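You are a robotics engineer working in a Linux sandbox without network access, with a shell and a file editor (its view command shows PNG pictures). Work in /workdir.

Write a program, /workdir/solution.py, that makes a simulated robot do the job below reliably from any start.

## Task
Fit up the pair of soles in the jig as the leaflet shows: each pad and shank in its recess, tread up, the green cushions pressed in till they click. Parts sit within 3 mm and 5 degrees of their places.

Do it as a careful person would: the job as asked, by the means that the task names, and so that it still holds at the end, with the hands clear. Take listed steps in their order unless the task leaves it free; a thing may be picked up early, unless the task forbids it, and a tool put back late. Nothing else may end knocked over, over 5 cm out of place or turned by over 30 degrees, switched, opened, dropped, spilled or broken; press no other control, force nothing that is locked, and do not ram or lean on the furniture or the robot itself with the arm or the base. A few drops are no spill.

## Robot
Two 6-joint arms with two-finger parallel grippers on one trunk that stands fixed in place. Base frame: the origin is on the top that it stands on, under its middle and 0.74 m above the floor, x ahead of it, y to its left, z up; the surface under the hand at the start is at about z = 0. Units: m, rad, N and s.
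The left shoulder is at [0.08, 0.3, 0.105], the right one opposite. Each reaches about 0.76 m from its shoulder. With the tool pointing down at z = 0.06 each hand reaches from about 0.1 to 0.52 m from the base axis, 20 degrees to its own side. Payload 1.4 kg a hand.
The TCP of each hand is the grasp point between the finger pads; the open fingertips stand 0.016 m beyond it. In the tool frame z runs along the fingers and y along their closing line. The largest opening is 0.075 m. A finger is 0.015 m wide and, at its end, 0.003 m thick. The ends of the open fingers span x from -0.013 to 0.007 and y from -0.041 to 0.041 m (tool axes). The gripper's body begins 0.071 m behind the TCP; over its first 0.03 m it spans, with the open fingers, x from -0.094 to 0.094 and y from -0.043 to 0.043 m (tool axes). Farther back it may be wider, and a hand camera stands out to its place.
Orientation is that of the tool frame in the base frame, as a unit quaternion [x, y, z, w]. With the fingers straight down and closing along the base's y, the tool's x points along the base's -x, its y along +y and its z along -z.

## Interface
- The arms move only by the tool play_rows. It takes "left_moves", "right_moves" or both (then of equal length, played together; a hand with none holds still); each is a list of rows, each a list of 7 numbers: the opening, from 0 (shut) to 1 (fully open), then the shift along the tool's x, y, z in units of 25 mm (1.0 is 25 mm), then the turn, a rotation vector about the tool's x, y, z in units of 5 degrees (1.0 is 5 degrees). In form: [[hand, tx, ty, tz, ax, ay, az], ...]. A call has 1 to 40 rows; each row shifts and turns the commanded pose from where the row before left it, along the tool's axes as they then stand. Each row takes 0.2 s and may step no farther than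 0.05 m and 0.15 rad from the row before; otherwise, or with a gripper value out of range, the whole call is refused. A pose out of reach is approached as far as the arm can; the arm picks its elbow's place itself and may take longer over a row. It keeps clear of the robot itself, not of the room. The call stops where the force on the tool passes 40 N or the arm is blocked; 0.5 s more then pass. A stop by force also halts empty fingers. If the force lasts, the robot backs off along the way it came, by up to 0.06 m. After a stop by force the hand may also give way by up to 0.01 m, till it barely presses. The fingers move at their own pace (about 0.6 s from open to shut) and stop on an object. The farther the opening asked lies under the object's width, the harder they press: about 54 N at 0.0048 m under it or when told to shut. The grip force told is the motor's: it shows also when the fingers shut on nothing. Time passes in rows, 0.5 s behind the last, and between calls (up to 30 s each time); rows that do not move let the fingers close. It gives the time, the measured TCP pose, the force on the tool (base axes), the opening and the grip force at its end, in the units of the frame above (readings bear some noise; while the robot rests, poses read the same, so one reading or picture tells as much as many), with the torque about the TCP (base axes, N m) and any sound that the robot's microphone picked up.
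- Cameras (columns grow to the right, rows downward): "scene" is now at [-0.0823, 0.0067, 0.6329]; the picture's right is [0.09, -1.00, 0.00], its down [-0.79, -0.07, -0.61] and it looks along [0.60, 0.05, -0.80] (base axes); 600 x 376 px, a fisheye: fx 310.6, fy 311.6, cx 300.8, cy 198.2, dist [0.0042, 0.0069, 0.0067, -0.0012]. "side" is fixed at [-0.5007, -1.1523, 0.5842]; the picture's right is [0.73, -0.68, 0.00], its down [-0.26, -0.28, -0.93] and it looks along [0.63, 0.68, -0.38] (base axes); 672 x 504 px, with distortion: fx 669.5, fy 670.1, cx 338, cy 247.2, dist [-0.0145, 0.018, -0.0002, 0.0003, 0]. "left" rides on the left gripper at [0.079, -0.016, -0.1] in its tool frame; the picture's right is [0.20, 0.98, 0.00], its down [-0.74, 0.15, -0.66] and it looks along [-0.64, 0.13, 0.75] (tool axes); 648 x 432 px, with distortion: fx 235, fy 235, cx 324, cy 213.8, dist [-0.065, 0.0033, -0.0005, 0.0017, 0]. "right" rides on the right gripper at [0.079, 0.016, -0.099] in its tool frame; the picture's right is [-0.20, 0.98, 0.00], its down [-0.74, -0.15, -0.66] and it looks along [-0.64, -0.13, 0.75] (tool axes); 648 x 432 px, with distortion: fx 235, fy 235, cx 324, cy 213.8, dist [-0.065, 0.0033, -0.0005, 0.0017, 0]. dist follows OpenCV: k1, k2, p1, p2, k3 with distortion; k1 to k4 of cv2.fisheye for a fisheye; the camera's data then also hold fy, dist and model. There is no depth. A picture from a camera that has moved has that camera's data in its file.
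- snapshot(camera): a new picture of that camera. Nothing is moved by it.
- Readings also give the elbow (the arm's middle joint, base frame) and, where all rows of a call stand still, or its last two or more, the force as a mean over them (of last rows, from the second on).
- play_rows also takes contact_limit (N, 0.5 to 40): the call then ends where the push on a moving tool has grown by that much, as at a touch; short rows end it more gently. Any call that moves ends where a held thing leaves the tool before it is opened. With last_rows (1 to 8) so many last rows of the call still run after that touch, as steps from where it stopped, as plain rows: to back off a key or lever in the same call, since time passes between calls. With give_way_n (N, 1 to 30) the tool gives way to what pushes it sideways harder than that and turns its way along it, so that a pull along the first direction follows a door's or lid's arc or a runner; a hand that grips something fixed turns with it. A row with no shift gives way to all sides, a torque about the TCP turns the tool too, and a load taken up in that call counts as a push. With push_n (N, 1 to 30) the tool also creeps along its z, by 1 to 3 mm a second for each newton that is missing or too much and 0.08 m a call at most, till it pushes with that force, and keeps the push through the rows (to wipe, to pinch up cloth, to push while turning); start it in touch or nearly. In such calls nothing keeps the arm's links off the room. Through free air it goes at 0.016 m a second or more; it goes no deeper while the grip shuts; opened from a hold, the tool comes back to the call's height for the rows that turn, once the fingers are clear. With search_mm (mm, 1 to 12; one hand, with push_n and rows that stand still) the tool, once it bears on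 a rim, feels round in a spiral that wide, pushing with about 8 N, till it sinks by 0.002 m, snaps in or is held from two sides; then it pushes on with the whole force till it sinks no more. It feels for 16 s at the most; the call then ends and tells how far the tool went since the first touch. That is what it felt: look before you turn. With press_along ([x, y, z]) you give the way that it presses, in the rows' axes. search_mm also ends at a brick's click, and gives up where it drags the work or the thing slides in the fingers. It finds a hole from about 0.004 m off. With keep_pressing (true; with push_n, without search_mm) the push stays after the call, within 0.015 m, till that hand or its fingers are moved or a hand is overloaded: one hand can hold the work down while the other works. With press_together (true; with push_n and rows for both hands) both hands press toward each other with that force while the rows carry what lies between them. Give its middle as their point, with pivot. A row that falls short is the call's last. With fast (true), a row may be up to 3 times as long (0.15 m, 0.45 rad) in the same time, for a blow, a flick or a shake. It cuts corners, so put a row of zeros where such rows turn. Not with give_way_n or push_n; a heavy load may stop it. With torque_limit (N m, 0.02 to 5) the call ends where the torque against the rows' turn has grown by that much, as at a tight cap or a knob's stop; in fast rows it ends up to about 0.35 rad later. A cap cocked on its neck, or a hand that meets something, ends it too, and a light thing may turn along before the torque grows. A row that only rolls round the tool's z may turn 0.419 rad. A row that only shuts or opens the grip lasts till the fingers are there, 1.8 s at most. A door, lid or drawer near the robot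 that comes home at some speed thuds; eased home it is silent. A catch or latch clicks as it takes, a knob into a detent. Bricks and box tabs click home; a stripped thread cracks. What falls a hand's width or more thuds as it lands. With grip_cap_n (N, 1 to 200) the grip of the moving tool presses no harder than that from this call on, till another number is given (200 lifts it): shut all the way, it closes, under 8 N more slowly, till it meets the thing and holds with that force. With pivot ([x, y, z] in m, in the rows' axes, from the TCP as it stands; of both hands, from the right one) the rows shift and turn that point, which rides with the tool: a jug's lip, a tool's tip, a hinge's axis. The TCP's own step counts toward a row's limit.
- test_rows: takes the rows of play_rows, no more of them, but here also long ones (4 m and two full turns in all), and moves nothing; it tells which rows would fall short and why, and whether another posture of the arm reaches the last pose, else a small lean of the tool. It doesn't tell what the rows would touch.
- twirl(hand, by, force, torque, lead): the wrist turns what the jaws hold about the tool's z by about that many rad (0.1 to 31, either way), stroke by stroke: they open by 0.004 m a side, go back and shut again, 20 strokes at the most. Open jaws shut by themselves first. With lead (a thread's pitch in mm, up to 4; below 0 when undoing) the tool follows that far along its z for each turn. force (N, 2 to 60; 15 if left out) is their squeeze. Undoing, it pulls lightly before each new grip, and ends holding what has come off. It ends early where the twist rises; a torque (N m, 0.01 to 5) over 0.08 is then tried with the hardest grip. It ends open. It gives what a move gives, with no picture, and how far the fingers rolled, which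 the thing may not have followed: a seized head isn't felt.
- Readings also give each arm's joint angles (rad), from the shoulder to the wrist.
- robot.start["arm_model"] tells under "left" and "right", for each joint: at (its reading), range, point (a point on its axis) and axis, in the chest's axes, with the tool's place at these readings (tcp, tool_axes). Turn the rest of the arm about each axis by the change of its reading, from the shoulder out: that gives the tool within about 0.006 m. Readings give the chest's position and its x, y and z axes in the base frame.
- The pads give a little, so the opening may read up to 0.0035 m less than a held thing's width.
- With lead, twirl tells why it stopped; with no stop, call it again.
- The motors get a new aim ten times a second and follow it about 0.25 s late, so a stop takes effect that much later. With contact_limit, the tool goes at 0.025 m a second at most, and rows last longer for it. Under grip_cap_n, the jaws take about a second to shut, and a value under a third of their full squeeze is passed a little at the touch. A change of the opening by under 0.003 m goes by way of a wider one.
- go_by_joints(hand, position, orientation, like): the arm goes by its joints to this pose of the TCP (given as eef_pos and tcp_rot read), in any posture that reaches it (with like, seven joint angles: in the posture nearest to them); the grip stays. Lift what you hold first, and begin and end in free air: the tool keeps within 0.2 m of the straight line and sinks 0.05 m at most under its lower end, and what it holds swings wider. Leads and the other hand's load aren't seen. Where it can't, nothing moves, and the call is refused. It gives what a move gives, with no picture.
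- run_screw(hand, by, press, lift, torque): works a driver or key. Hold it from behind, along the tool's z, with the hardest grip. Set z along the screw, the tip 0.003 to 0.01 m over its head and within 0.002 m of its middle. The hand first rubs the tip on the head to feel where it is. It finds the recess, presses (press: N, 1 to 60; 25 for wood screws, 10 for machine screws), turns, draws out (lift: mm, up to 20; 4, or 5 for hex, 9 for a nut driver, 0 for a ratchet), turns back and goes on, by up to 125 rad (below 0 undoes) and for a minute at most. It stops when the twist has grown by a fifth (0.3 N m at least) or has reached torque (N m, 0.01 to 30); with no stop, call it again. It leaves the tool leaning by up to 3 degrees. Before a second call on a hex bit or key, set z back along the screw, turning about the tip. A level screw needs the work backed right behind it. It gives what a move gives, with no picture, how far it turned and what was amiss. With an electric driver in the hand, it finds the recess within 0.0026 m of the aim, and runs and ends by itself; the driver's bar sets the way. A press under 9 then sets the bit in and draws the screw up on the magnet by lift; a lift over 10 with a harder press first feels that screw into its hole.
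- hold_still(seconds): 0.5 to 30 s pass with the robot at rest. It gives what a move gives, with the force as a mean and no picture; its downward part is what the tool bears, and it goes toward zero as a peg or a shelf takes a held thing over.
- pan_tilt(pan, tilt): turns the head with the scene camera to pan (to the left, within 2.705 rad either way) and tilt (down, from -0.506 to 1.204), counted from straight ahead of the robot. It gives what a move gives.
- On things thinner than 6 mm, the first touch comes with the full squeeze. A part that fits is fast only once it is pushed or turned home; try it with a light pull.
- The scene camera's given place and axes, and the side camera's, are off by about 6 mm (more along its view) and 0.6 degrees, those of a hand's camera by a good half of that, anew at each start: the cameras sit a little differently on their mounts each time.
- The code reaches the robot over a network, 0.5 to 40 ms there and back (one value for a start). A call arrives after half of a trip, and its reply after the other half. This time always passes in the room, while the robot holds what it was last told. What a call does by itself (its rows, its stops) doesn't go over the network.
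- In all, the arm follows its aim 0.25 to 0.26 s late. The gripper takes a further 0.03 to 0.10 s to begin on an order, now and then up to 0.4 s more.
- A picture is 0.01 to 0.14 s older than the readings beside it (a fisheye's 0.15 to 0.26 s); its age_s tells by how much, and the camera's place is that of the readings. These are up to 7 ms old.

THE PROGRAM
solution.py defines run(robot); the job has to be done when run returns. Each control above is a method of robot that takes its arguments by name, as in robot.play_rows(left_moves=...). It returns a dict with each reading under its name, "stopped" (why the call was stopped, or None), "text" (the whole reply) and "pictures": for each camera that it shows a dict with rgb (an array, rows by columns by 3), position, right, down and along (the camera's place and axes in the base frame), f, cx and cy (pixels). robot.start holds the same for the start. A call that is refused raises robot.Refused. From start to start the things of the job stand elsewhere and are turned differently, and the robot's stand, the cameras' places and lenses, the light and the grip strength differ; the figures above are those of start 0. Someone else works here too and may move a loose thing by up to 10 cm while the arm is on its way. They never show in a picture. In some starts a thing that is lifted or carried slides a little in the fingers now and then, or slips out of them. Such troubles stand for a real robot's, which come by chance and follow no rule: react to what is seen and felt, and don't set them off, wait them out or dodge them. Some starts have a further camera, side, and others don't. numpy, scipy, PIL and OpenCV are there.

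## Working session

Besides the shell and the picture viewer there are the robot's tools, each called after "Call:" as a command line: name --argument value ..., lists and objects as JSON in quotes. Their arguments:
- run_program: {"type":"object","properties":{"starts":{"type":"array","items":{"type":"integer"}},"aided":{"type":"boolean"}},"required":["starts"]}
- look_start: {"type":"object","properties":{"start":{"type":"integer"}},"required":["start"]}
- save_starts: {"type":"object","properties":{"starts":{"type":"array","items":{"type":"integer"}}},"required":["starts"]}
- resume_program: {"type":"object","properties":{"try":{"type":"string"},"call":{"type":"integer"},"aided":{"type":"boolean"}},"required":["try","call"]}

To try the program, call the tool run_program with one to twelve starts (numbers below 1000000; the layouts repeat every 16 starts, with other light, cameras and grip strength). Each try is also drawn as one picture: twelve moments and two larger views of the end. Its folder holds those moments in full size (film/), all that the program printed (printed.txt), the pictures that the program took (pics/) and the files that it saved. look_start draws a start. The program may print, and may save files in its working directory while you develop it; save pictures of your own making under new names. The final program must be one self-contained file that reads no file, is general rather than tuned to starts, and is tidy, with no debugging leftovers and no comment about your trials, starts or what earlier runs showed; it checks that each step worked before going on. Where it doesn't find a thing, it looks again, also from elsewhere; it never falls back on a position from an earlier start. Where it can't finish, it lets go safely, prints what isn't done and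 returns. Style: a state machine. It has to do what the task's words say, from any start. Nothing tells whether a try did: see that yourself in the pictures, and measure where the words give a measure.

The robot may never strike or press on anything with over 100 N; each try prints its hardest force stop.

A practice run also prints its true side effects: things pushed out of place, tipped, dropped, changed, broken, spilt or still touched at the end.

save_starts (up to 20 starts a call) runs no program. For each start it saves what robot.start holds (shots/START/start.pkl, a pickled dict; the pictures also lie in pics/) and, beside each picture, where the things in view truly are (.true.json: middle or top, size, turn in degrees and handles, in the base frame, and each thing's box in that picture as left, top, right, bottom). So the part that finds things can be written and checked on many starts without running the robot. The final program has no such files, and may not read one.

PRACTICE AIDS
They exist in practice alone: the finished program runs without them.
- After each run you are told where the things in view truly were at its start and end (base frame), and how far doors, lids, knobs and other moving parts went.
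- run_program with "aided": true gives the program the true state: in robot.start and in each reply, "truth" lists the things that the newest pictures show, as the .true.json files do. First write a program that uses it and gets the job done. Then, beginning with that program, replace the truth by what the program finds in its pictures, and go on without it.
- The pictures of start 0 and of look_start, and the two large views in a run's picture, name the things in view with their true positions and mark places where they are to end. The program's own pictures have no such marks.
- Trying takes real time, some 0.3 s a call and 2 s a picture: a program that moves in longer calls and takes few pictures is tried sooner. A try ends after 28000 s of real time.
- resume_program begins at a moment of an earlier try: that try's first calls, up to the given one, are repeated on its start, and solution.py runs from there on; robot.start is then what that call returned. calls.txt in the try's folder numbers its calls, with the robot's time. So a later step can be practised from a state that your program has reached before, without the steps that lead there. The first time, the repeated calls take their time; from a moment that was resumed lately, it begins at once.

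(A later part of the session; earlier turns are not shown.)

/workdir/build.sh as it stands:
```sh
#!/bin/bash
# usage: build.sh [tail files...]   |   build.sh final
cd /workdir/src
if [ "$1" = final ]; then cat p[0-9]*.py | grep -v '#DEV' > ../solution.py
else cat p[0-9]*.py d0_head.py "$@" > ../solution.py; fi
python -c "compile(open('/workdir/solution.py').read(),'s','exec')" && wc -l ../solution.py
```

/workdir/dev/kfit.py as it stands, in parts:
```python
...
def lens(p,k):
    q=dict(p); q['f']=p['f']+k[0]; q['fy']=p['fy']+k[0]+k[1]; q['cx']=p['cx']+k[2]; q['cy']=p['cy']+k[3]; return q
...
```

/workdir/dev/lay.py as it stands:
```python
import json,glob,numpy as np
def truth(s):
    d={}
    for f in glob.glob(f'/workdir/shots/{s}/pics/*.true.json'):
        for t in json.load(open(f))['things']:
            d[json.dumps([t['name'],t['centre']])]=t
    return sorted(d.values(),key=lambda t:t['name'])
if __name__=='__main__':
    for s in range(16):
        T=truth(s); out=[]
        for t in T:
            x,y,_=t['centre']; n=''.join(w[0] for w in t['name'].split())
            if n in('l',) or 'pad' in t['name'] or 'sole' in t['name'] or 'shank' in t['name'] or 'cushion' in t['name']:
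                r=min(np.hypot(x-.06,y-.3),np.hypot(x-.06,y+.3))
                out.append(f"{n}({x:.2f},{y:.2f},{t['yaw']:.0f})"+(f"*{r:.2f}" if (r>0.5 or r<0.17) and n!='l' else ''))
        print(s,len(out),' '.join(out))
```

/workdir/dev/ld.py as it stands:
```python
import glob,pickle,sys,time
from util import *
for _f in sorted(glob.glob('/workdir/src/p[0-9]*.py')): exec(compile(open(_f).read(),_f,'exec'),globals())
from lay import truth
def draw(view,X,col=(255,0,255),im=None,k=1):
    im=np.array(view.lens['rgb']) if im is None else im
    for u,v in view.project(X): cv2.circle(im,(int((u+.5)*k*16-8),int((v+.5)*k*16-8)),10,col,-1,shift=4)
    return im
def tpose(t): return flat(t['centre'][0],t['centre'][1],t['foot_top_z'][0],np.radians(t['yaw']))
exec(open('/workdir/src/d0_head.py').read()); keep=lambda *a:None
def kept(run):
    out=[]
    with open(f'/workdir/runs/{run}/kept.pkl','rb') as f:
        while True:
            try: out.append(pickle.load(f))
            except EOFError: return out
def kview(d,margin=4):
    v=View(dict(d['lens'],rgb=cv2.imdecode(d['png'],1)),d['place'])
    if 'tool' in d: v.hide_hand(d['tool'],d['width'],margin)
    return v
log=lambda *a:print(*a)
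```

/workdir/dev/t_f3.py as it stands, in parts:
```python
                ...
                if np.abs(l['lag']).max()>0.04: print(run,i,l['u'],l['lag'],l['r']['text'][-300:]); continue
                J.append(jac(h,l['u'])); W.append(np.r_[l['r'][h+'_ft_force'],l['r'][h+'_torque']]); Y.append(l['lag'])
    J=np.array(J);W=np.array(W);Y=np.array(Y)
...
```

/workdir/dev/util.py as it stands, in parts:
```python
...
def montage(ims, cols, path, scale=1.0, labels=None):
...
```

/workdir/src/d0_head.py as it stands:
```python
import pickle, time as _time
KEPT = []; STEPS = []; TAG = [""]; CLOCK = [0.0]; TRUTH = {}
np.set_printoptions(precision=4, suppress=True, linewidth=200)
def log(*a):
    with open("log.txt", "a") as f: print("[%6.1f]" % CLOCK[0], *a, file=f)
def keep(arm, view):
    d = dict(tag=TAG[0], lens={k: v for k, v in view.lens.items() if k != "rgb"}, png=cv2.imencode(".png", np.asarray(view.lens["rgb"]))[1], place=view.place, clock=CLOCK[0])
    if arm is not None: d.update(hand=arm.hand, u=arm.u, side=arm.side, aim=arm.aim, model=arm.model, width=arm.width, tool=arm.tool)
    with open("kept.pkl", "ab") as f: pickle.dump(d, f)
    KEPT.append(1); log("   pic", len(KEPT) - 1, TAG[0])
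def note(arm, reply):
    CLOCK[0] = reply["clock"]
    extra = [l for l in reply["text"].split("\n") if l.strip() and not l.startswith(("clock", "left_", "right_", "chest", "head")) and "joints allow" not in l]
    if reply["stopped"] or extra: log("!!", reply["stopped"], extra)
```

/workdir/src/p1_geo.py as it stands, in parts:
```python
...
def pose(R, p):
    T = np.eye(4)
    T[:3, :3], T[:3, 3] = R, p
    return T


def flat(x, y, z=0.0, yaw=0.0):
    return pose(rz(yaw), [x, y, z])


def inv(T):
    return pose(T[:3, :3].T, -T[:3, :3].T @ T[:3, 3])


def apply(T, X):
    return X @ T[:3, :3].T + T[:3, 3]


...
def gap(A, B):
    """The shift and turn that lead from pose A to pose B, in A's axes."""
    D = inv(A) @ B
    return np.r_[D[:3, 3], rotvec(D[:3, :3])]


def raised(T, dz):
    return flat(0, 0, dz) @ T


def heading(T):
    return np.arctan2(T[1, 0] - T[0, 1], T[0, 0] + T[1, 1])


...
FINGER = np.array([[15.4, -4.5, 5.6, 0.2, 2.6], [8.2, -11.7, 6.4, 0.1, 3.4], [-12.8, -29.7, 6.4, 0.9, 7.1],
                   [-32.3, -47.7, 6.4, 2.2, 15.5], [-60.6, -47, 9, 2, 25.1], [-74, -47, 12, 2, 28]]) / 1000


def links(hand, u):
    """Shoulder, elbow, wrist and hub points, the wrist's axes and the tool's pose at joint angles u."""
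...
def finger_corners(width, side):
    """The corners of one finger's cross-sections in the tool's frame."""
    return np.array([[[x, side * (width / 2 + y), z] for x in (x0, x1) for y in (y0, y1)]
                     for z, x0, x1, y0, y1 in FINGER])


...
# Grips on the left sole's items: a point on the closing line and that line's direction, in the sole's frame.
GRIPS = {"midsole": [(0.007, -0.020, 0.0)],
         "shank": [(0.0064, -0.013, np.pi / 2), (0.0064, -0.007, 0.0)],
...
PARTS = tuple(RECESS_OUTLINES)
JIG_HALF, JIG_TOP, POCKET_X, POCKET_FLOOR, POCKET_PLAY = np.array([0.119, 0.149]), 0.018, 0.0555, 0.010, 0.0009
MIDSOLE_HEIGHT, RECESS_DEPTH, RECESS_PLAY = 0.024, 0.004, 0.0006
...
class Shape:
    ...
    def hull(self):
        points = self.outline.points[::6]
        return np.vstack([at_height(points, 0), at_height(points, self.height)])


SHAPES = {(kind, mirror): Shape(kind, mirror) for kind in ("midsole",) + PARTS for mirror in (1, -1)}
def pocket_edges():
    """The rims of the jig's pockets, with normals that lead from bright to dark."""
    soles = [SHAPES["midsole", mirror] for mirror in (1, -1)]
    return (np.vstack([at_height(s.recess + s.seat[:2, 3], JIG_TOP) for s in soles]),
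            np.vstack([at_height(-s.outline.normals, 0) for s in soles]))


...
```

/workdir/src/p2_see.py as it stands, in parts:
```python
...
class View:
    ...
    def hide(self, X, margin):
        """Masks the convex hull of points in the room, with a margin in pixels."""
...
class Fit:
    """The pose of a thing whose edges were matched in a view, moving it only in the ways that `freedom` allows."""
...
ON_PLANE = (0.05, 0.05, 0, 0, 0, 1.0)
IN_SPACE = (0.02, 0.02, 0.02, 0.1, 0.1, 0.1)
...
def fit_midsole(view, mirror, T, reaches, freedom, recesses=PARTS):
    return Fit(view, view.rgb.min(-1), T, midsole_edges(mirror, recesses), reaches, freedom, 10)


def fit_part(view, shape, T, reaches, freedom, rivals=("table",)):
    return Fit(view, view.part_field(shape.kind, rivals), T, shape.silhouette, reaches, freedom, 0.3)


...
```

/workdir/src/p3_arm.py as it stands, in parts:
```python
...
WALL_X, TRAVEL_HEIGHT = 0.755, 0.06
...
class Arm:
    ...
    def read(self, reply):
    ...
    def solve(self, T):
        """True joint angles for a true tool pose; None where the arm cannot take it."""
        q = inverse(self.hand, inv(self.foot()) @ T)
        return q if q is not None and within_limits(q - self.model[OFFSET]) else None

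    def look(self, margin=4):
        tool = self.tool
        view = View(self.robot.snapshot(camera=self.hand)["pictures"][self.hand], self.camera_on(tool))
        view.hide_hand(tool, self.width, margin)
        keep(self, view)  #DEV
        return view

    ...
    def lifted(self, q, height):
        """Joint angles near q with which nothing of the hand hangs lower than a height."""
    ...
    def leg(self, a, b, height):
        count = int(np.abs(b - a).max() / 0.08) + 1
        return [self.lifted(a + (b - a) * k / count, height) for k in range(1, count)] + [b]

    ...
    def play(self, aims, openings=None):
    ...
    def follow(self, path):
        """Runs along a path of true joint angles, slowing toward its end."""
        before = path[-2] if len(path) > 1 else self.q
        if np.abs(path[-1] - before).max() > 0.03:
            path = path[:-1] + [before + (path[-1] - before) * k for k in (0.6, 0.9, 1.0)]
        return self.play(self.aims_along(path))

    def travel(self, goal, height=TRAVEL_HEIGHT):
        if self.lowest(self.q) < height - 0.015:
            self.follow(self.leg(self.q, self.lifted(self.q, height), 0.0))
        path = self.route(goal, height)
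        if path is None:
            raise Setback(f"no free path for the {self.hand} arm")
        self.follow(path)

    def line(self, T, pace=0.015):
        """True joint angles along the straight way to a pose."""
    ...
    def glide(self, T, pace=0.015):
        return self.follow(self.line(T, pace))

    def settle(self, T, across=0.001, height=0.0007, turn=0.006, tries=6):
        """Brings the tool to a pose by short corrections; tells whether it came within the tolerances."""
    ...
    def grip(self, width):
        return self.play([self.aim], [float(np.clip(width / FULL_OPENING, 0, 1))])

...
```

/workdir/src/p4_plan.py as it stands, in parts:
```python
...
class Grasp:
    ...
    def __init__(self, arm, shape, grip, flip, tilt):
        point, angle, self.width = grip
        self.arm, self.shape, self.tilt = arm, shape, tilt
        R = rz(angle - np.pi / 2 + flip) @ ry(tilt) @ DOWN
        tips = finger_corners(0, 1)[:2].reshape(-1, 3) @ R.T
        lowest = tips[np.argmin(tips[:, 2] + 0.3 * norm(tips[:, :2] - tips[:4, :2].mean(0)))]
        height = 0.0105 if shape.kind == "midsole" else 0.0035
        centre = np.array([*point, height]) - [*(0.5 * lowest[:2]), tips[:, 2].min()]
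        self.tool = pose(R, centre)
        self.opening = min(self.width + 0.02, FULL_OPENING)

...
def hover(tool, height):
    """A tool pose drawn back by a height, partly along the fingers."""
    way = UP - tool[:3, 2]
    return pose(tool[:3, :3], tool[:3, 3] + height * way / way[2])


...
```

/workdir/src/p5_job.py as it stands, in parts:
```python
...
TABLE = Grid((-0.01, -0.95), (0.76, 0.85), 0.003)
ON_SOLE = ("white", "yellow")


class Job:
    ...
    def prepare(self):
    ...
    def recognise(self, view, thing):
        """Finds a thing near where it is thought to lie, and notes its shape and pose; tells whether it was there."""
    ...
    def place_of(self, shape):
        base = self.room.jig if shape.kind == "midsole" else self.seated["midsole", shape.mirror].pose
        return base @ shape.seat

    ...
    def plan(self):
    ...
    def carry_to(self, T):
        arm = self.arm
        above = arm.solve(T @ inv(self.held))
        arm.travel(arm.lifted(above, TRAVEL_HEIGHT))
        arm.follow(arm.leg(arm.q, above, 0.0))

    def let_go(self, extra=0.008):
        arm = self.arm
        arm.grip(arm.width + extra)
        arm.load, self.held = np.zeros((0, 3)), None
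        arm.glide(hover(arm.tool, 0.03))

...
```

```bash
cd /workdir; cat >> src/d0_head.py <<'EOF'
import io, os
CALLS = [0]
class Counting:
    def __init__(self, robot): self._r = robot; self.start = robot.start; self.Refused = robot.Refused
    def __getattr__(self, name):
        f = getattr(self._r, name)
        def g(**kw):
            CALLS[0] += 1
            r = f(**kw)
            if "clock" in r: CLOCK[0] = r["clock"]
            if "truth" in r: TRUTH["last"] = r["truth"]
            return r
        return g
def _cls(name): return globals()[name]
class _P(pickle.Pickler):
    def persistent_id(self, o):
        if isinstance(o, Counting): return ("robot",)
        if isinstance(o, Shape): return ("shape", o.kind, o.mirror)
        if isinstance(o, type) and globals().get(o.__name__) is o: return ("class", o.__name__)
        if isinstance(o, dict) and "pictures" in o: return ("reply", {k: v for k, v in o.items() if k != "pictures"})
    def reducer_override(self, o):
        if not isinstance(o, type) and globals().get(type(o).__name__) is type(o): return (object.__new__, (type(o),), o.__dict__)
        return NotImplemented
class _U(pickle.Unpickler):
    def persistent_load(self, p):
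        return self.robot if p[0] == "robot" else SHAPES[p[1], p[2]] if p[0] == "shape" else p[1] if p[0] == "reply" else globals()[p[1]]
def checkpoint(job, state):
    os.makedirs("ck", exist_ok=True)
    with open("ck/%d.pkl" % CALLS[0], "wb") as f: _P(f, 4).dump((job, state))
    log("CK", CALLS[0], state, job.thing and (job.thing.shape.name if job.thing.shape else job.thing.kind))
def restore(robot, run, call):
    with open("/workdir/runs/%s/ck/%d.pkl" % (run, call), "rb") as f:
        u = _U(f); u.robot = robot; CALLS[0] = call
        return u.load()
EOF
python - <<'EOF'
import re
p='/workdir/src/p5_job.py'
s=open(p).read()
s+='''
    def sight(self):
        """Looks at the held item and its place in one picture, and notes where both are."""
        arm, shape = self.arm, self.thing.shape
        view, T = arm.look(), arm.tool @ self.held
        if shape.kind == "midsole":
            fit = fit_midsole(view, shape.mirror, T, (5, 3, 2, 2), ON_PLANE)
        else:
            fit = fit_part(view, shape, T, (5, 3, 2, 2), ON_PLANE, ON_SOLE)
        log("   held", round(fit.support, 2), round(fit.seen, 2), (gap(T, fit.pose) * 1e3).round(1))  #DEV
        if fit.support > 0.5:
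            self.held = inv(arm.tool) @ fit.pose
        view.hide(apply(arm.tool @ self.held, shape.hull()), 4)
        base = self.fit_base(view, shape, self.target @ inv(shape.seat))
        log("   base", round(base.support, 2), round(base.seen, 2), (gap(self.target, base.pose @ shape.seat) * 1e3).round(1))  #DEV
        if base.support > 0.5:
            self.target = base.pose @ shape.seat
        miss = gap(self.target, arm.tool @ self.held)
        log("   MISS", (miss * 1e3).round(1))  #DEV
        return miss

    def fit_base(self, view, shape, T):
        """The fit of what an item goes into: the jig or a midsole."""
        for other in self.seated.values():
            if other.kind != "midsole" or shape.kind == "midsole":
                view.hide(apply(other.pose, other.shape.hull()), 3)
        if shape.kind == "midsole":
            return Fit(view, view.rgb[..., 0], T, pocket_edges(), (6, 4, 2, 2), NEARLY_ON_PLANE, 4)
        empty = [kind for kind in PARTS if (kind, shape.mirror) not in self.seated]
        return fit_midsole(view, shape.mirror, T, (6, 4, 2, 2), NEARLY_ON_PLANE, empty)
'''
s=s.replace('ON_SOLE = ("white", "yellow")','ON_SOLE = ("white", "yellow")\nNEARLY_ON_PLANE = (0.005, 0.005, 0.001, 0.002, 0.002, 0.02)')
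open(p,'w').write(s)
EOF
cat > src/e2.py <<'EOF'
def place(self):
    arm, thing, shape = self.arm, self.thing, self.thing.shape
    depth = JIG_TOP - POCKET_FLOOR if shape.kind == "midsole" else RECESS_DEPTH
    at = lambda h: raised(self.target, h) @ inv(self.held)
    self.carry_to(raised(self.target, depth + 0.012))
    self.sight()
    for attempt in range(4):
        arm.glide(at(depth + 0.002), 0.004)
        arm.settle(at(depth + 0.0015), across=0.0005, height=0.001, turn=0.005)
        if attempt == 0:
            self.sight()
            arm.settle(at(depth + 0.0015), across=0.0005, height=0.001, turn=0.005)
        arm.glide(at(-0.002), 0.002)
        log("   force", arm.reply[arm.hand + "_ft_force"])
        miss = self.sight()
        if miss[2] < 0.4 * depth: break
    log("RESULT", shape.name, attempt, (miss * 1e3).round(1))
    thing.pose = flat(*self.target[:2, 3], (self.place_of(shape))[2, 3], heading(self.target))
    self.let_go()
    self.loose.remove(thing); self.seated[shape.kind, shape.mirror] = thing
    view = arm.look()
    if shape.kind == "midsole":
        fit = fit_midsole(view, shape.mirror, thing.pose, (5, 3, 2, 2), IN_SPACE)
    else:
        fit = fit_part(view, shape, thing.pose, (5, 3, 2, 2), ON_PLANE, ON_SOLE)
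    log("   after", round(fit.support, 2), round(fit.seen, 2), (gap(thing.pose, fit.pose) * 1e3).round(1))
    return "next"
Job.place = place
def nxt(self):
    todo = [t for t in self.loose if not getattr(t, "skip", 0)]
    if not todo: return None
    self.thing = min(todo, key=lambda t: (("midsole",) + PARTS).index(t.kind)); self.thing.fails = 0
    return "find"
Job.next = nxt
def run(robot):
    robot = Counting(robot)
    job = Job(robot); job.prepare(); state = "next"
    while state:
        checkpoint(job, state); TAG[0] = state
        try:
            if state == "fetch": job.thing.skip = 1; state = "next"
            state = getattr(job, state)()
        except Setback as e:
            log("SETBACK", e); job.thing.skip = 1; state = "next"
            if job.held is not None: return
        if len(job.seated) >= 7: break
EOF
./build.sh e2.py
```

```text
1494 ../solution.py
```

Call:
run_program --starts '[1,5,13]'

```text
start 1: the program ran to its end; ended at 192 s after 73 calls; force stops 0; side effects: none; picture: runs/006_start1/film.png
truly, at the start (base frame, m): right midsole middle [0.37, 0.224, 0.012], turned -88.0 degrees; heel pad middle [0.17, -0.208, 0.006], turned 118.0 degrees; shank middle [0.426, 0.547, 0.005], turned -90.0 degrees; right outer pad middle [0.266, -0.386, 0.006], turned -106.0 degrees; right inner pad middle [0.15, 0.262, 0.006], turned -119.0 degrees; right toe pad middle [0.132, 0.062, 0.006], turned 14.0 degrees; left midsole middle [0.352, -0.206, 0.012], turned -91.0 degrees; heel pad middle [0.379, 0.346, 0.006], turned 100.0 degrees; shank middle [0.345, -0.446, 0.005], turned 67.0 degrees; left outer pad middle [0.526, 0.341, 0.006], turned -135.0 degrees; left inner pad middle [0.494, -0.31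, 0.006], turned 67.0 degrees; left toe pad middle [0.148, -0.077, 0.006], turned -63.0 degrees; heel cushion middle [0.525, 0.408, 0.005], turned 5.0 degrees; heel cushion middle [0.241, -0.31, 0.005], turned 19.0 degrees; leaflet middle [0.644, 0.004, 0.133], turned -91.0 degrees
truly, at the end (base frame, m): right midsole middle [0.37, 0.224, 0.012], turned -88.0 degrees; heel pad middle [0.17, -0.208, 0.006], turned 118.0 degrees; shank middle [0.426, 0.547, 0.005], turned -90.0 degrees; right outer pad middle [0.266, -0.386, 0.006], turned -106.0 degrees; right inner pad middle [0.15, 0.262, 0.006], turned -119.0 degrees; right toe pad middle [0.132, 0.062, 0.006], turned 14.0 degrees; left midsole middle [0.352, -0.208, 0.012], turned -91.0 degrees; heel pad middle [0.379, 0.346, 0.006], turned 100.0 degrees; shank middle [0.345, -0.446, 0.005], turned 67.0 degrees; left outer pad middle [0.526, 0.341, 0.006], turned -135.0 degrees; left inner pad middle [0.494, -0.31, 0.006], turned 67.0 degrees; left toe pad middle [0.148, -0.077, 0.006], turned -63.0 degrees; heel cushion middle [0.525, 0.408, 0.005], turned 5.0 degrees; heel cushion middle [0.241, -0.31, 0.005], turned 19.0 degrees; leaflet middle [0.644, 0.004, 0.133], turned -91.0 degrees

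start 5: the program ran to its end; ended at 192 s after 78 calls; force stops 0; side effects: none; picture: runs/006_start5/film.png
truly, at the start (base frame, m): right midsole middle [0.37, 0.124, 0.012], turned -88.0 degrees; heel pad middle [0.25, -0.371, 0.006], turned -45.0 degrees; shank middle [0.286, 0.268, 0.005], turned 80.0 degrees; right outer pad middle [0.404, -0.423, 0.006], turned -93.0 degrees; right inner pad middle [0.367, 0.243, 0.006], turned 9.0 degrees; right toe pad middle [0.172, 0.248, 0.006], turned -113.0 degrees; left midsole middle [0.37, -0.264, 0.012], turned -92.0 degrees; heel pad middle [0.481, 0.432, 0.006], turned 84.0 degrees; shank middle [0.202, -0.452, 0.005], turned 75.0 degrees; left outer pad middle [0.442, 0.272, 0.006], turned 62.0 degrees; left inner pad middle [0.526, -0.422, 0.006], turned 44.0 degrees; left toe pad middle [0.429, -0.519, 0.006], turned -23.0 degrees; heel cushion middle [0.294, 0.395, 0.005], turned 78.0 degrees; heel cushion middle [0.361, -0.353, 0.005], turned -47.0 degrees; leaflet middle [0.66, -0.107, 0.133], turned -91.0 degrees
truly, at the end (base frame, m): right midsole middle [0.37, 0.124, 0.012], turned -88.0 degrees; heel pad middle [0.25, -0.371, 0.006], turned -45.0 degrees; shank middle [0.286, 0.268, 0.005], turned 80.0 degrees; right outer pad middle [0.404, -0.423, 0.006], turned -93.0 degrees; right inner pad middle [0.367, 0.243, 0.006], turned 9.0 degrees; right toe pad middle [0.172, 0.248, 0.006], turned -113.0 degrees; left midsole middle [0.37, -0.265, 0.012], turned -93.0 degrees; heel pad middle [0.481, 0.432, 0.006], turned 84.0 degrees; shank middle [0.202, -0.452, 0.005], turned 75.0 degrees; left outer pad middle [0.442, 0.272, 0.006], turned 62.0 degrees; left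 inner pad middle [0.526, -0.422, 0.006], turned 44.0 degrees; left toe pad middle [0.429, -0.519, 0.006], turned -23.0 degrees; heel cushion middle [0.294, 0.395, 0.005], turned 78.0 degrees; heel cushion middle [0.361, -0.353, 0.005], turned -47.0 degrees; leaflet middle [0.66, -0.107, 0.133], turned -91.0 degrees

start 13: the program ran to its end; ended at 197 s after 79 calls; force stops 0; side effects: none; picture: runs/006_start13/film.png
truly, at the start (base frame, m): right midsole middle [0.37, 0.124, 0.012], turned -88.0 degrees; heel pad middle [0.36, -0.524, 0.006], turned -17.0 degrees; shank middle [0.621, 0.238, 0.005], turned -61.0 degrees; right outer pad middle [0.206, -0.478, 0.006], turned -112.0 degrees; right inner pad middle [0.116, 0.194, 0.006], turned -105.0 degrees; right toe pad middle [0.367, 0.453, 0.006], turned 114.0 degrees; left midsole middle [0.343, -0.285, 0.012], turned -102.0 degrees; heel pad middle [0.301, 0.303, 0.006], turned 66.0 degrees; shank middle [0.261, -0.404, 0.005], turned -168.0 degrees; left outer pad middle [0.463, 0.225, 0.006], turned -44.0 degrees; left inner pad middle [0.621, -0.412, 0.006], turned 98.0 degrees; left toe pad middle [0.364, -0.427, 0.006], turned -10.0 degrees; heel cushion middle [0.485, 0.316, 0.005], turned 23.0 degrees; heel cushion middle [0.459, -0.467, 0.005], turned -174.0 degrees; leaflet middle [0.645, -0.039, 0.133], turned -91.0 degrees
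truly, at the end (base frame, m): right midsole middle [0.37, 0.124, 0.012], turned -88.0 degrees; heel pad middle [0.36, -0.524, 0.006], turned -17.0 degrees; shank middle [0.621, 0.238, 0.005], turned -61.0 degrees; right outer pad middle [0.206, -0.478, 0.006], turned -112.0 degrees; right inner pad middle [0.116, 0.194, 0.006], turned -105.0 degrees; right toe pad middle [0.367, 0.453, 0.006], turned 114.0 degrees; left midsole middle [0.286, -0.295, 0.012], turned -106.0 degrees; heel pad middle [0.301, 0.303, 0.006], turned 66.0 degrees; shank middle [0.261, -0.404, 0.005], turned -168.0 degrees; left outer pad middle [0.463, 0.225, 0.006], turned -44.0 degrees; left inner pad middle [0.621, -0.412, 0.006], turned 98.0 degrees; left toe pad middle [0.364, -0.427, 0.006], turned -10.0 degrees; heel cushion middle [0.485, 0.316, 0.005], turned 23.0 degrees; heel cushion middle [0.459, -0.467, 0.005], turned -174.0 degrees
```

```bash
cd /workdir; for s in 1 5 13; do echo == $s; grep -A60 "things" runs/006_start$s/log.txt | cut -c1-260; done
```

```text
== 1
[ 165.8] things [('cushion', 0.245, -0.311), ('cushion', 0.525, 0.409), ('toe pad', 0.134, 0.062), ('toe pad', 0.15, -0.077), ('inner pad', 0.151, 0.262), ('inner pad', 0.498, -0.311), ('outer pad', 0.271, -0.389), ('outer pad', 0.528, 0.343), ('heel pad', 0.1
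[ 165.8] CK 64 next None
[ 165.8] CK 64 find left midsole
[ 183.4]    pic 27 find
[ 183.4]    refit midsole 0.96 0.8 [-2.4 -3.3  0.  -0.   0.   1.8]
[ 183.4] CK 66 plan left midsole
[ 183.4] plan left midsole ('right', np.float64(0.0), True, array([ 0.3706, -0.0253]))
[ 183.4] CK 66 pick left midsole
[ 186.8]    pic 28 pick
[ 186.8]    refit midsole 0.95 0.68 [-0.2  0.   0.  -0.  -0.   2.2]
[ 188.4]    settle [ 0.1 -1.4 -0.4 -2.9  4.3  8. ]
[ 189.8]    width 60.4 of 57.2 [-0.9 -1.   0.6  2.3  1.2 -8.8]
[ 189.8]    pic 29 pick
[ 189.8]    gripped 0.94 0.39 [ 1.6  0.3 -0.  -0.   0.   1.6]
[ 192.0] !! stopped in row 5 (right hand): the held thing left the tool; the commanded pose is now the measured one ['stopped in row 5 (right hand): the held thing left the tool; the commanded pose is now the measured one']
[ 192.0] SETBACK the right arm was stopped: stopped in row 5 (right hand): the held thing left the tool; the commanded pose is now the measured one
== 5
[ 163.0] things [('cushion', 0.295, 0.396), ('cushion', 0.362, -0.352), ('toe pad', 0.173, 0.248), ('toe pad', 0.43, -0.514), ('inner pad', 0.36, 0.244), ('inner pad', 0.525, -0.416), ('outer pad', 0.405, -0.421), ('outer pad', 0.443, 0.273), ('heel pad', 0.25
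[ 163.0] CK 66 next None
[ 163.0] CK 66 find left midsole
[ 180.5]    pic 27 find
[ 180.5]    refit midsole 0.93 0.85 [ 0.2 -0.6 -0.   0.   0.  -9.7]
[ 180.5]    found left cushion 0.89 1.0 [ 0.3626 -0.3537 -0.    ] -34.0
[ 180.5] CK 68 plan left midsole
[ 180.5] plan left midsole ('right', np.float64(0.0), True, array([ 0.3705, -0.1258]))
[ 180.5] CK 68 pick left midsole
[ 184.3]    pic 28 pick
[ 184.3]    refit midsole 0.94 0.7 [ 0.1  1.9 -0.  -0.  -0.  -2.7]
[ 186.0]    settle [-0.7  0.5 -1.1 -4.4  2.1 -5.7]
[ 186.8]    settle [-0.8  1.3 -1.1  2.8  2.7  1.2]
[ 187.5]    settle [-0.7 -0.2 -0.7  0.1  3.3  3.3]
[ 188.3]    settle [ 1.2 -0.7  0.2 -5.3 -2.4 -2. ]
[ 189.7]    width 60.5 of 57.2 [-1.5 -0.3 -0.3  5.2 -3.3 10.9]
[ 189.7]    pic 29 pick
[ 189.7]    gripped 0.96 0.4 [ 1.3 -0.2  0.   0.   0.   1.2]
[ 191.9] !! stopped in row 5 (right hand): the held thing left the tool; the commanded pose is now the measured one ['stopped in row 5 (right hand): the held thing left the tool; the commanded pose is now the measured one']
[ 191.9] SETBACK the right arm was stopped: stopped in row 5 (right hand): the held thing left the tool; the commanded pose is now the measured one
== 13
[ 164.7] things [('cushion', 0.465, -0.475), ('cushion', 0.486, 0.317), ('toe pad', 0.367, -0.433), ('toe pad', 0.367, 0.449), ('inner pad', 0.117, 0.191), ('inner pad', 0.629, -0.419), ('outer pad', 0.465, 0.226), ('heel pad', 0.031, 0.359), ('shank', 0.264, 
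[ 164.7] CK 65 next None
[ 164.7] CK 65 find left midsole
[ 181.7]    pic 27 find
[ 181.7]    refit midsole 0.97 0.83 [-2.1 -4.1  0.   0.   0.  12.1]
[ 181.7] CK 67 plan left midsole
[ 181.7] plan left midsole ('right', np.float64(0.0), True, array([ 0.3698, -0.1258]))
[ 181.7] CK 67 pick left midsole
[ 185.4]    pic 28 pick
[ 185.4]    refit midsole 0.06 0.68 [-0.2 -2.   0.   0.   0.  21.6]
[ 185.4]    found left midsole 0.95 0.69 [ 0.2863 -0.2953  0.    ] -102.9
[ 185.4] CK 70 plan left midsole
[ 185.4] plan left midsole ('right', np.float64(0.0), True, array([ 0.3698, -0.1258]))
[ 185.4] CK 70 pick left midsole
[ 190.6]    pic 29 pick
[ 190.6]    refit midsole 0.94 0.7 [ 0.1  0.1 -0.   0.  -0.   0.7]
[ 192.3]    settle [-1.4 -0.5  1.2 -2.5  3.1  5.8]
[ 193.1]    settle [-0.8  0.4 -0.4  1.3  5.7 -2.1]
[ 194.5]    width 59.4 of 57.2 [ 0.7  0.8  0.4 -2.   5.3  7.3]
[ 194.5]    pic 30 pick
[ 194.5]    gripped 0.87 0.41 [-0.1  0.3  0.   0.  -0.   2.5]
[ 197.0] !! stopped in row 5 (right hand): the held thing left the tool; the commanded pose is now the measured one ['stopped in row 5 (right hand): the held thing left the tool; the commanded pose is now the measured one']
[ 197.0] SETBACK the right arm was stopped: stopped in row 5 (right hand): the held thing left the tool; the commanded pose is now the measured one
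```

View /workdir/runs/006_start1/film.png

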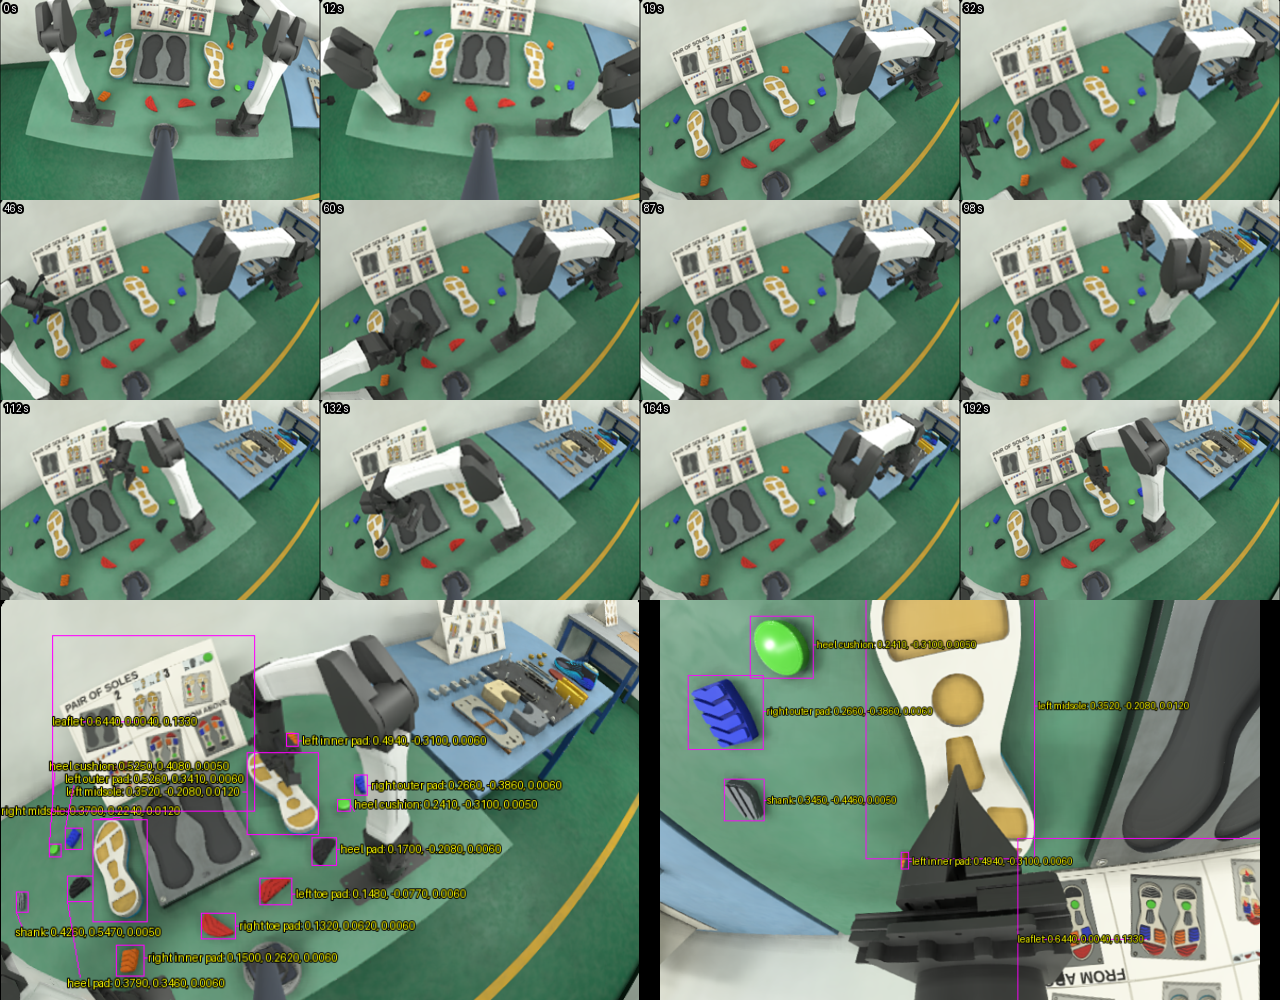

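```bash
cd /workdir/dev; cat > z1.py <<'EOF'
from ld import *
ims=[]
for s in (1,5):
    K=kept(f'006_start{s}')
    for k in (28,29): ims.append(kview(K[k]).lens['rgb'])
montage(ims,2,'/workdir/v/a.png',1.3)
EOF
python z1.py; ls ../runs/006_start1/pics | tail -5; tail -5 ../runs/006_start1/calls.txt
```

```text
087_right.png
090_right.json
090_right.png
093_right.json
093_right.png
69 186.8 s snapshot
70 188.4 s play_rows
71 189.8 s play_rows
72 189.8 s snapshot
73 192.0 s play_rows
```

View /workdir/v/a.png

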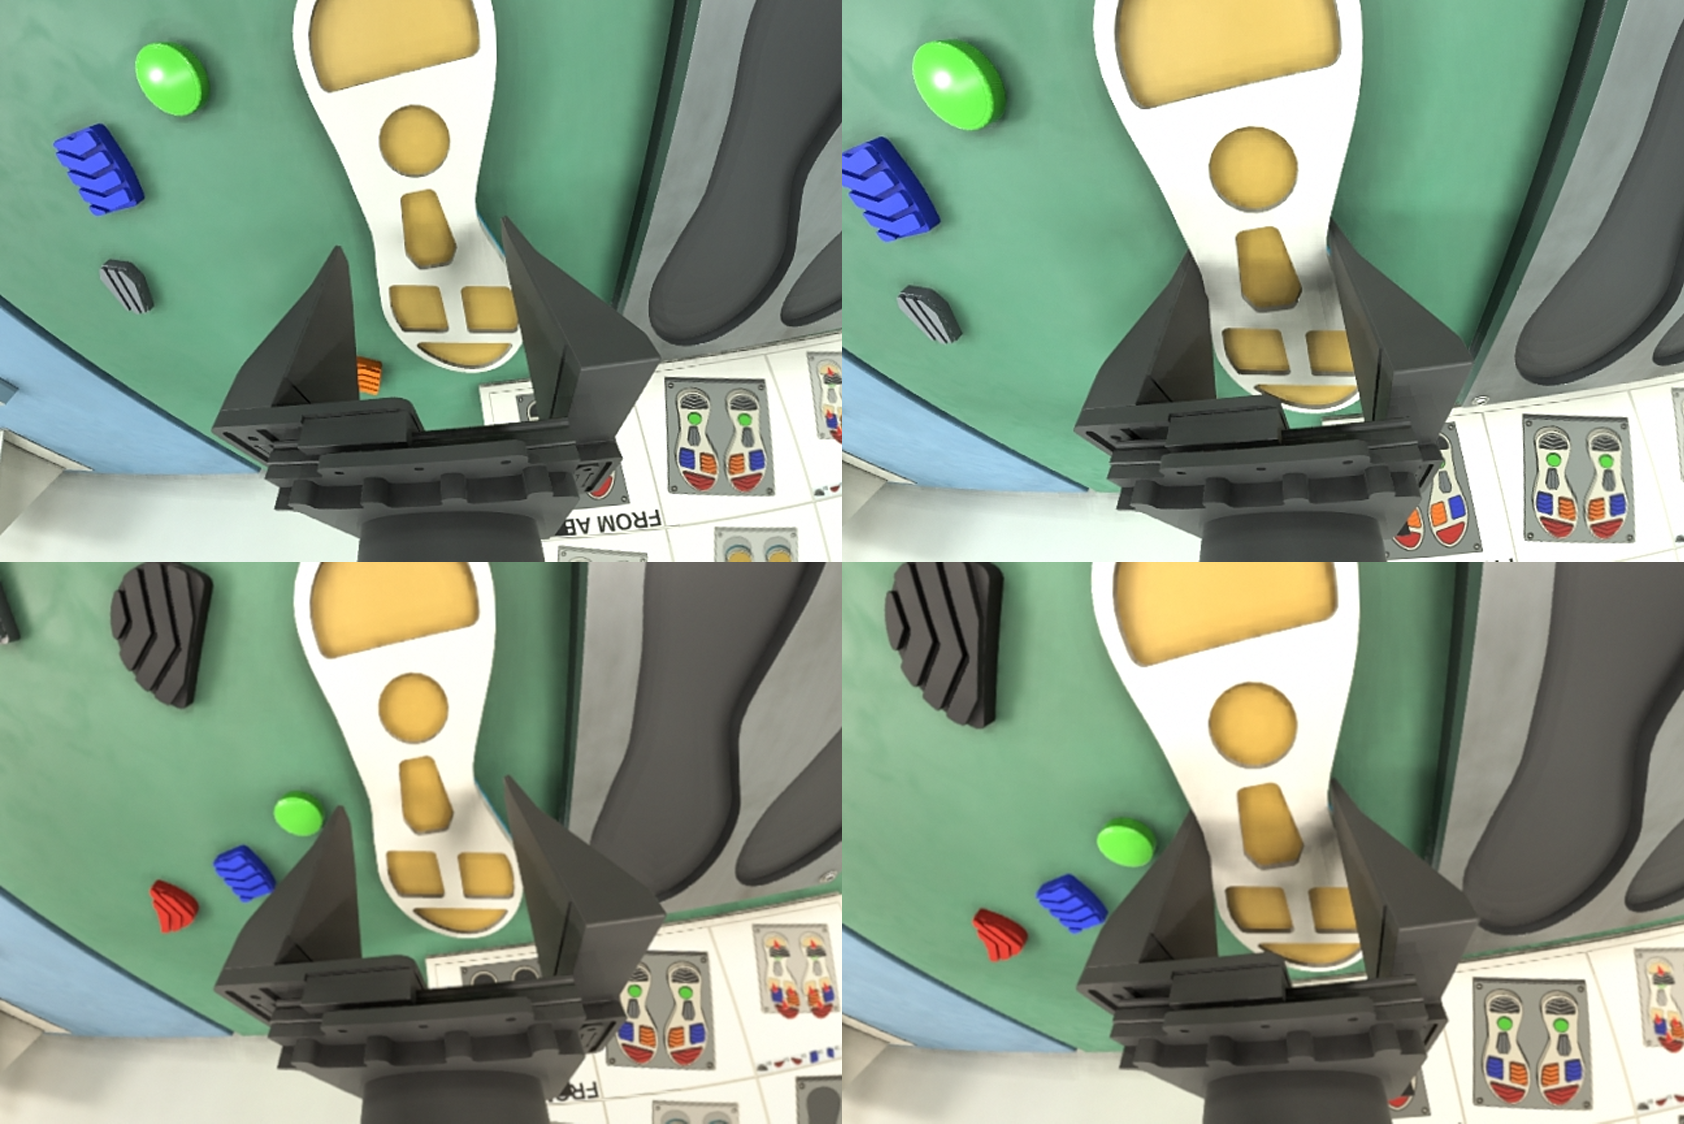

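```bash
cd /workdir; cat > src/e3.py <<'EOF'
def run(robot):
    robot = Counting(robot)
    job, state = restore(robot, "006_start1", 66)
    self = job; thing, grasp, arm = self.thing, self.grasp, self.grasp.arm
    def rep(t): log(t, "w %.1f" % (arm.width*1e3), arm.reply[arm.hand+"_finger_force"], arm.reply[arm.hand+"_ft_force"], (gap(T, arm.tool)*1e3).round(1))
    for trial in range(3):
        arm.opening = 1.0
        above = arm.solve(hover(thing.pose @ grasp.tool, 0.035))
        arm.travel(arm.lifted(above, TRAVEL_HEIGHT)); arm.follow(arm.leg(arm.q, above, 0.0))
        self.recognise(arm.look(), thing)
        T = raised(thing.pose @ grasp.tool, [0, 0, -0.006][trial])
        arm.follow(arm.line(hover(T, 0.015)) + [arm.solve(hover(T, d)) for d in (0.008, 0.003, 0.001)])
        arm.settle(T, across=0.002, turn=0.015)
        arm.grip(0.0); rep("grip")
        arm.play([arm.aim]*3); rep("wait")
        try:
            for h in (0.004, 0.01, 0.02, 0.03):
                arm.glide(raised(T, h)); rep("lift")
                v = arm.look(); f = fit_midsole(v, 1, arm.tool @ inv(grasp.tool), (8,6,4,2,2), IN_SPACE); log("  inhand", f.support, (gap(arm.tool @ inv(grasp.tool), f.pose)*1e3).round(1))
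            arm.glide(T); arm.grip(0.075); arm.glide(raised(T, 0.03))
        except Setback as e: rep("lost"); arm.grip(0.075); arm.glide(raised(T, 0.04))
EOF
./build.sh e3.py
```

```text
1469 ../solution.py
```

Call:
resume_program --try "006_start1" --call 66

```text
start 1: the program ran to its end; ended at 231 s after 49 calls; force stops 0; side effects: none; picture: runs/007_start1/film.png
truly, at the start (base frame, m): right midsole middle [0.37, 0.224, 0.012], turned -88.0 degrees; heel pad middle [0.17, -0.208, 0.006], turned 118.0 degrees; shank middle [0.426, 0.547, 0.005], turned -90.0 degrees; right outer pad middle [0.266, -0.386, 0.006], turned -106.0 degrees; right inner pad middle [0.15, 0.262, 0.006], turned -119.0 degrees; right toe pad middle [0.132, 0.062, 0.006], turned 14.0 degrees; left midsole middle [0.352, -0.206, 0.012], turned -91.0 degrees; heel pad middle [0.379, 0.346, 0.006], turned 100.0 degrees; shank middle [0.345, -0.446, 0.005], turned 67.0 degrees; left outer pad middle [0.526, 0.341, 0.006], turned -135.0 degrees; left inner pad middle [0.494, -0.31, 0.006], turned 67.0 degrees; left toe pad middle [0.148, -0.077, 0.006], turned -63.0 degrees; heel cushion middle [0.525, 0.408, 0.005], turned 5.0 degrees; heel cushion middle [0.241, -0.31, 0.005], turned 19.0 degrees; leaflet middle [0.644, 0.004, 0.133], turned -91.0 degrees
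truly, at the end (base frame, m): right midsole middle [0.37, 0.224, 0.012], turned -88.0 degrees; heel pad middle [0.17, -0.208, 0.006], turned 118.0 degrees; shank middle [0.426, 0.547, 0.005], turned -90.0 degrees; right outer pad middle [0.266, -0.386, 0.006], turned -106.0 degrees; right inner pad middle [0.15, 0.262, 0.006], turned -119.0 degrees; right toe pad middle [0.132, 0.062, 0.006], turned 14.0 degrees; left midsole middle [0.344, -0.21, 0.012], turned -92.0 degrees; heel pad middle [0.379, 0.346, 0.006], turned 100.0 degrees; shank middle [0.345, -0.446, 0.005], turned 67.0 degrees; left outer pad middle [0.526, 0.341, 0.006], turned -135.0 degrees; left inner pad middle [0.494, -0.31, 0.006], turned 67.0 degrees; left toe pad middle [0.148, -0.077, 0.006], turned -63.0 degrees; heel cushion middle [0.525, 0.408, 0.005], turned 5.0 degrees; heel cushion middle [0.241, -0.31, 0.005], turned 19.0 degrees; leaflet middle [0.644, 0.004, 0.133], turned -91.0 degrees
```

```bash
cd /workdir; ls runs | tail -2; cat runs/007*/log.txt
```

```text
006_start5
007_start1
[ 186.7]    pic 0 
[ 186.7]    refit midsole 0.95 0.68 [-0.3  0.1  0.  -0.  -0.   2.5]
[ 188.4]    settle [-0.1 -0.1 -0.3  2.1  4.9  7. ]
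[ 189.8] grip w 60.3 49.8 [1.4, -1.4, 5.5] [-0.4  0.5  0.5 -3.9  2.9 -7.9]
[ 190.9] wait w 60.3 49.9 [1.3, -1.5, 5.1] [-0.4  0.5  0.5 -3.9  2.9 -7.9]
[ 191.6] lift w 60.3 50.0 [1.3, -0.1, -3.6] [ 0.7 -0.2 -1.5 -0.6  2.6 -3. ]
[ 191.6]    pic 1 
[ 191.6]   inhand 0.9390249903868895 [ 0.9 -0.2  0.4  4.1 -4.7 -9.9]
[ 193.5] lift w 57.0 49.5 [1.0, 0.3, -2.5] [  0.3  -1.2 -10.5   6.5  -1.8   3. ]
[ 193.5]    pic 2 
[ 193.5]   inhand 0.9502076002381314 [  0.5  -2.1 -10.   -4.4   0.8 -23.4]
[ 194.7] lift w 57.0 50.0 [-1.5, 0.3, -4.1] [  1.5  -0.8 -17.8   2.8   8.9  -7.7]
[ 194.7]    pic 3 
[ 194.7]   inhand 0.9589766176113981 [  0.5  -2.1 -10.   -5.2   0.6 -23.5]
[ 195.9] lift w 57.0 49.5 [-0.5, 0.4, -3.6] [  1.6   0.5 -27.9  -1.4  11.4   2.9]
[ 195.9]    pic 4 
[ 195.9]   inhand 0.951880760246988 [  0.5  -2.1 -10.   -5.1   0.8 -23.4]
[ 203.9]    pic 5 
[ 203.9]    refit midsole 0.92 0.72 [  2.3  -7.6   0.    0.    0.  -22.6]
[ 205.5]    settle [-0.  -0.4  0.3 -5.7 -1.7 -1.6]
[ 206.9] grip w 60.2 50.0 [-1.3, -0.2, 3.6] [-0.5 -0.1 -0.1  5.  -4.   3.6]
[ 208.0] wait w 60.2 49.4 [-1.1, -1.0, 4.4] [-0.5 -0.1 -0.1  5.  -4.   3.6]
[ 208.7] lift w 60.2 49.8 [-1.0, 0.3, -4.3] [ 0.6 -1.8 -0.9  1.9  4.7 -0.8]
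[ 208.7]    pic 6 
[ 208.7]   inhand 0.9408512706961971 [ 0.8 -0.1 -0.2 -2.  -0.7  4.4]
[ 210.0] lift w 60.2 49.4 [-1.6, -0.9, -4.8] [ 1.2 -0.4 -7.2 -2.   4.4  5.3]
[ 210.0]    pic 7 
[ 210.0]   inhand 0.9463799722933367 [ 0.8 -0.1 -0.2 -2.7 -0.6  3.9]
[ 211.3] lift w 60.2 49.9 [0.2, -1.0, -4.1] [  1.4  -2.1 -17.3   5.5   4.8  -5.5]
[ 211.3]    pic 8 
[ 211.3]   inhand 0.9439002477278554 [ 0.8 -0.1 -0.2 -3.9 -0.1  3.3]
[ 212.5] lift w 60.0 49.0 [-0.9, 0.2, -5.0] [  2.2  -0.4 -28.2   0.3  10.1   2. ]
[ 212.5]    pic 9 
[ 212.5]   inhand 0.9483385506031946 [ 0.8 -0.1 -0.2 -4.8 -0.8  2.9]
[ 219.9]    pic 10 
[ 219.9]    refit midsole 0.96 0.69 [ 2.1 -2.7 -0.   0.  -0.  -6.7]
[ 221.6]    settle [-0.1 -0.7  0.1  3.3  1.   6.7]
[ 223.0] grip w 63.9 49.9 [1.1, 0.9, 5.0] [-0.6 -0.2  0.2 -6.2 -1.1 -6.7]
[ 224.1] wait w 63.9 50.3 [0.8, 1.3, 5.2] [-0.6 -0.2  0.2 -6.2 -1.1 -6.7]
[ 224.8] lift w 63.9 49.8 [-1.6, -1.8, -4.6] [ 0.4 -1.  -0.4  1.   3.5  3. ]
[ 224.8]    pic 11 
[ 224.8]   inhand 0.9197905722341471 [ 1.4 -0.4  6.   0.3 -6.  -3.9]
[ 226.1] lift w 63.8 50.0 [0.0, -2.1, -3.9] [ 0.7 -1.3 -8.4  6.6  3.6 10. ]
[ 226.1]    pic 12 
[ 226.1]   inhand 0.9184373595306037 [ 1.4 -0.4  6.   0.2 -6.  -4. ]
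[ 228.2] !! stopped in row 3 (right hand): the held thing left the tool; the commanded pose is now the measured one ['stopped in row 3 (right hand): the held thing left the tool; the commanded pose is now the measured one']
[ 228.2] lost w 0.0 36.3 [0.5, 0.4, -1.0] [ -0.4  -0.1 -21.2  -3.   -0.2  -8.4]
```

```bash
cd /workdir; python - <<'EOF'
p='/workdir/src/p4_plan.py'
s=open(p).read()
old=s[s.index("        tips = finger_corners(0, 1)[:2]"):s.index("        self.opening = min(")]
new='''        rim = FINGER_RIM @ R.T
        height = 0.0125 if shape.kind == "midsole" else 0.0035
        touching = rim[rim[:, 2] - rim[:, 2].min() < shape.height - height]
        middle = (touching.min(0) + touching.max(0)) / 2
        self.tool = pose(R, np.array([*point, height]) - [*middle[:2], rim[:, 2].min()])
'''
s=s.replace(old,new)
open(p,'w').write(s)
p='/workdir/src/p1_geo.py'
s=open(p).read()
s=s.replace('''[-60.6, -47, 9, 2, 25.1], [-74, -47, 12, 2, 28]]) / 1000
''','''[-60.6, -47, 9, 2, 25.1], [-74, -47, 12, 2, 28]]) / 1000
FINGER_RIM = np.array([[np.interp(z, FINGER[::-1, 0], FINGER[::-1, edge]), 0, z]
                       for z in np.linspace(-0.02, FINGER[0, 0], 72) for edge in (1, 2)])
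''')
s=s.replace('"midsole": [(0.007, -0.020, 0.0)]','"midsole": [(0.007, -0.0235, 0.0)]')
open(p,'w').write(s)
EOF
cat > src/e3.py <<'EOF'
def run(robot):
    robot = Counting(robot)
    job, state = restore(robot, "006_start1", 66)
    self = job; self.plan(); thing, grasp, arm = self.thing, self.grasp, self.grasp.arm
    def rep(t): log(t, "w %.1f" % (arm.width*1e3), arm.reply[arm.hand+"_finger_force"], arm.reply[arm.hand+"_ft_force"], (gap(T, arm.tool)*1e3).round(1))
    for trial in range(6):
        arm.opening = 1.0
        above = arm.solve(hover(thing.pose @ grasp.tool, 0.035))
        arm.follow(arm.leg(arm.q, above, 0.0))
        self.recognise(arm.look(), thing)
        T = thing.pose @ grasp.tool
        arm.follow(arm.line(hover(T, 0.015)) + [arm.solve(hover(T, d)) for d in (0.008, 0.003, 0.001)])
        arm.settle(T, across=0.002, turn=0.015)
        arm.grip(0.0); rep("grip")
        try:
            for h in (0.04,):
                arm.glide(raised(T, h)); rep("lift")
                v = arm.look(); f = fit_midsole(v, 1, arm.tool @ inv(grasp.tool), (8,6,4,2,2), IN_SPACE); log("  inhand", f.support, (gap(arm.tool @ inv(grasp.tool), f.pose)*1e3).round(1))
            arm.glide(T); arm.grip(0.075); arm.glide(raised(T, 0.03))
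        except Setback as e: rep("lost"); arm.grip(0.075); arm.glide(raised(T, 0.04))
EOF
./build.sh e3.py
```

```text
1470 ../solution.py
```

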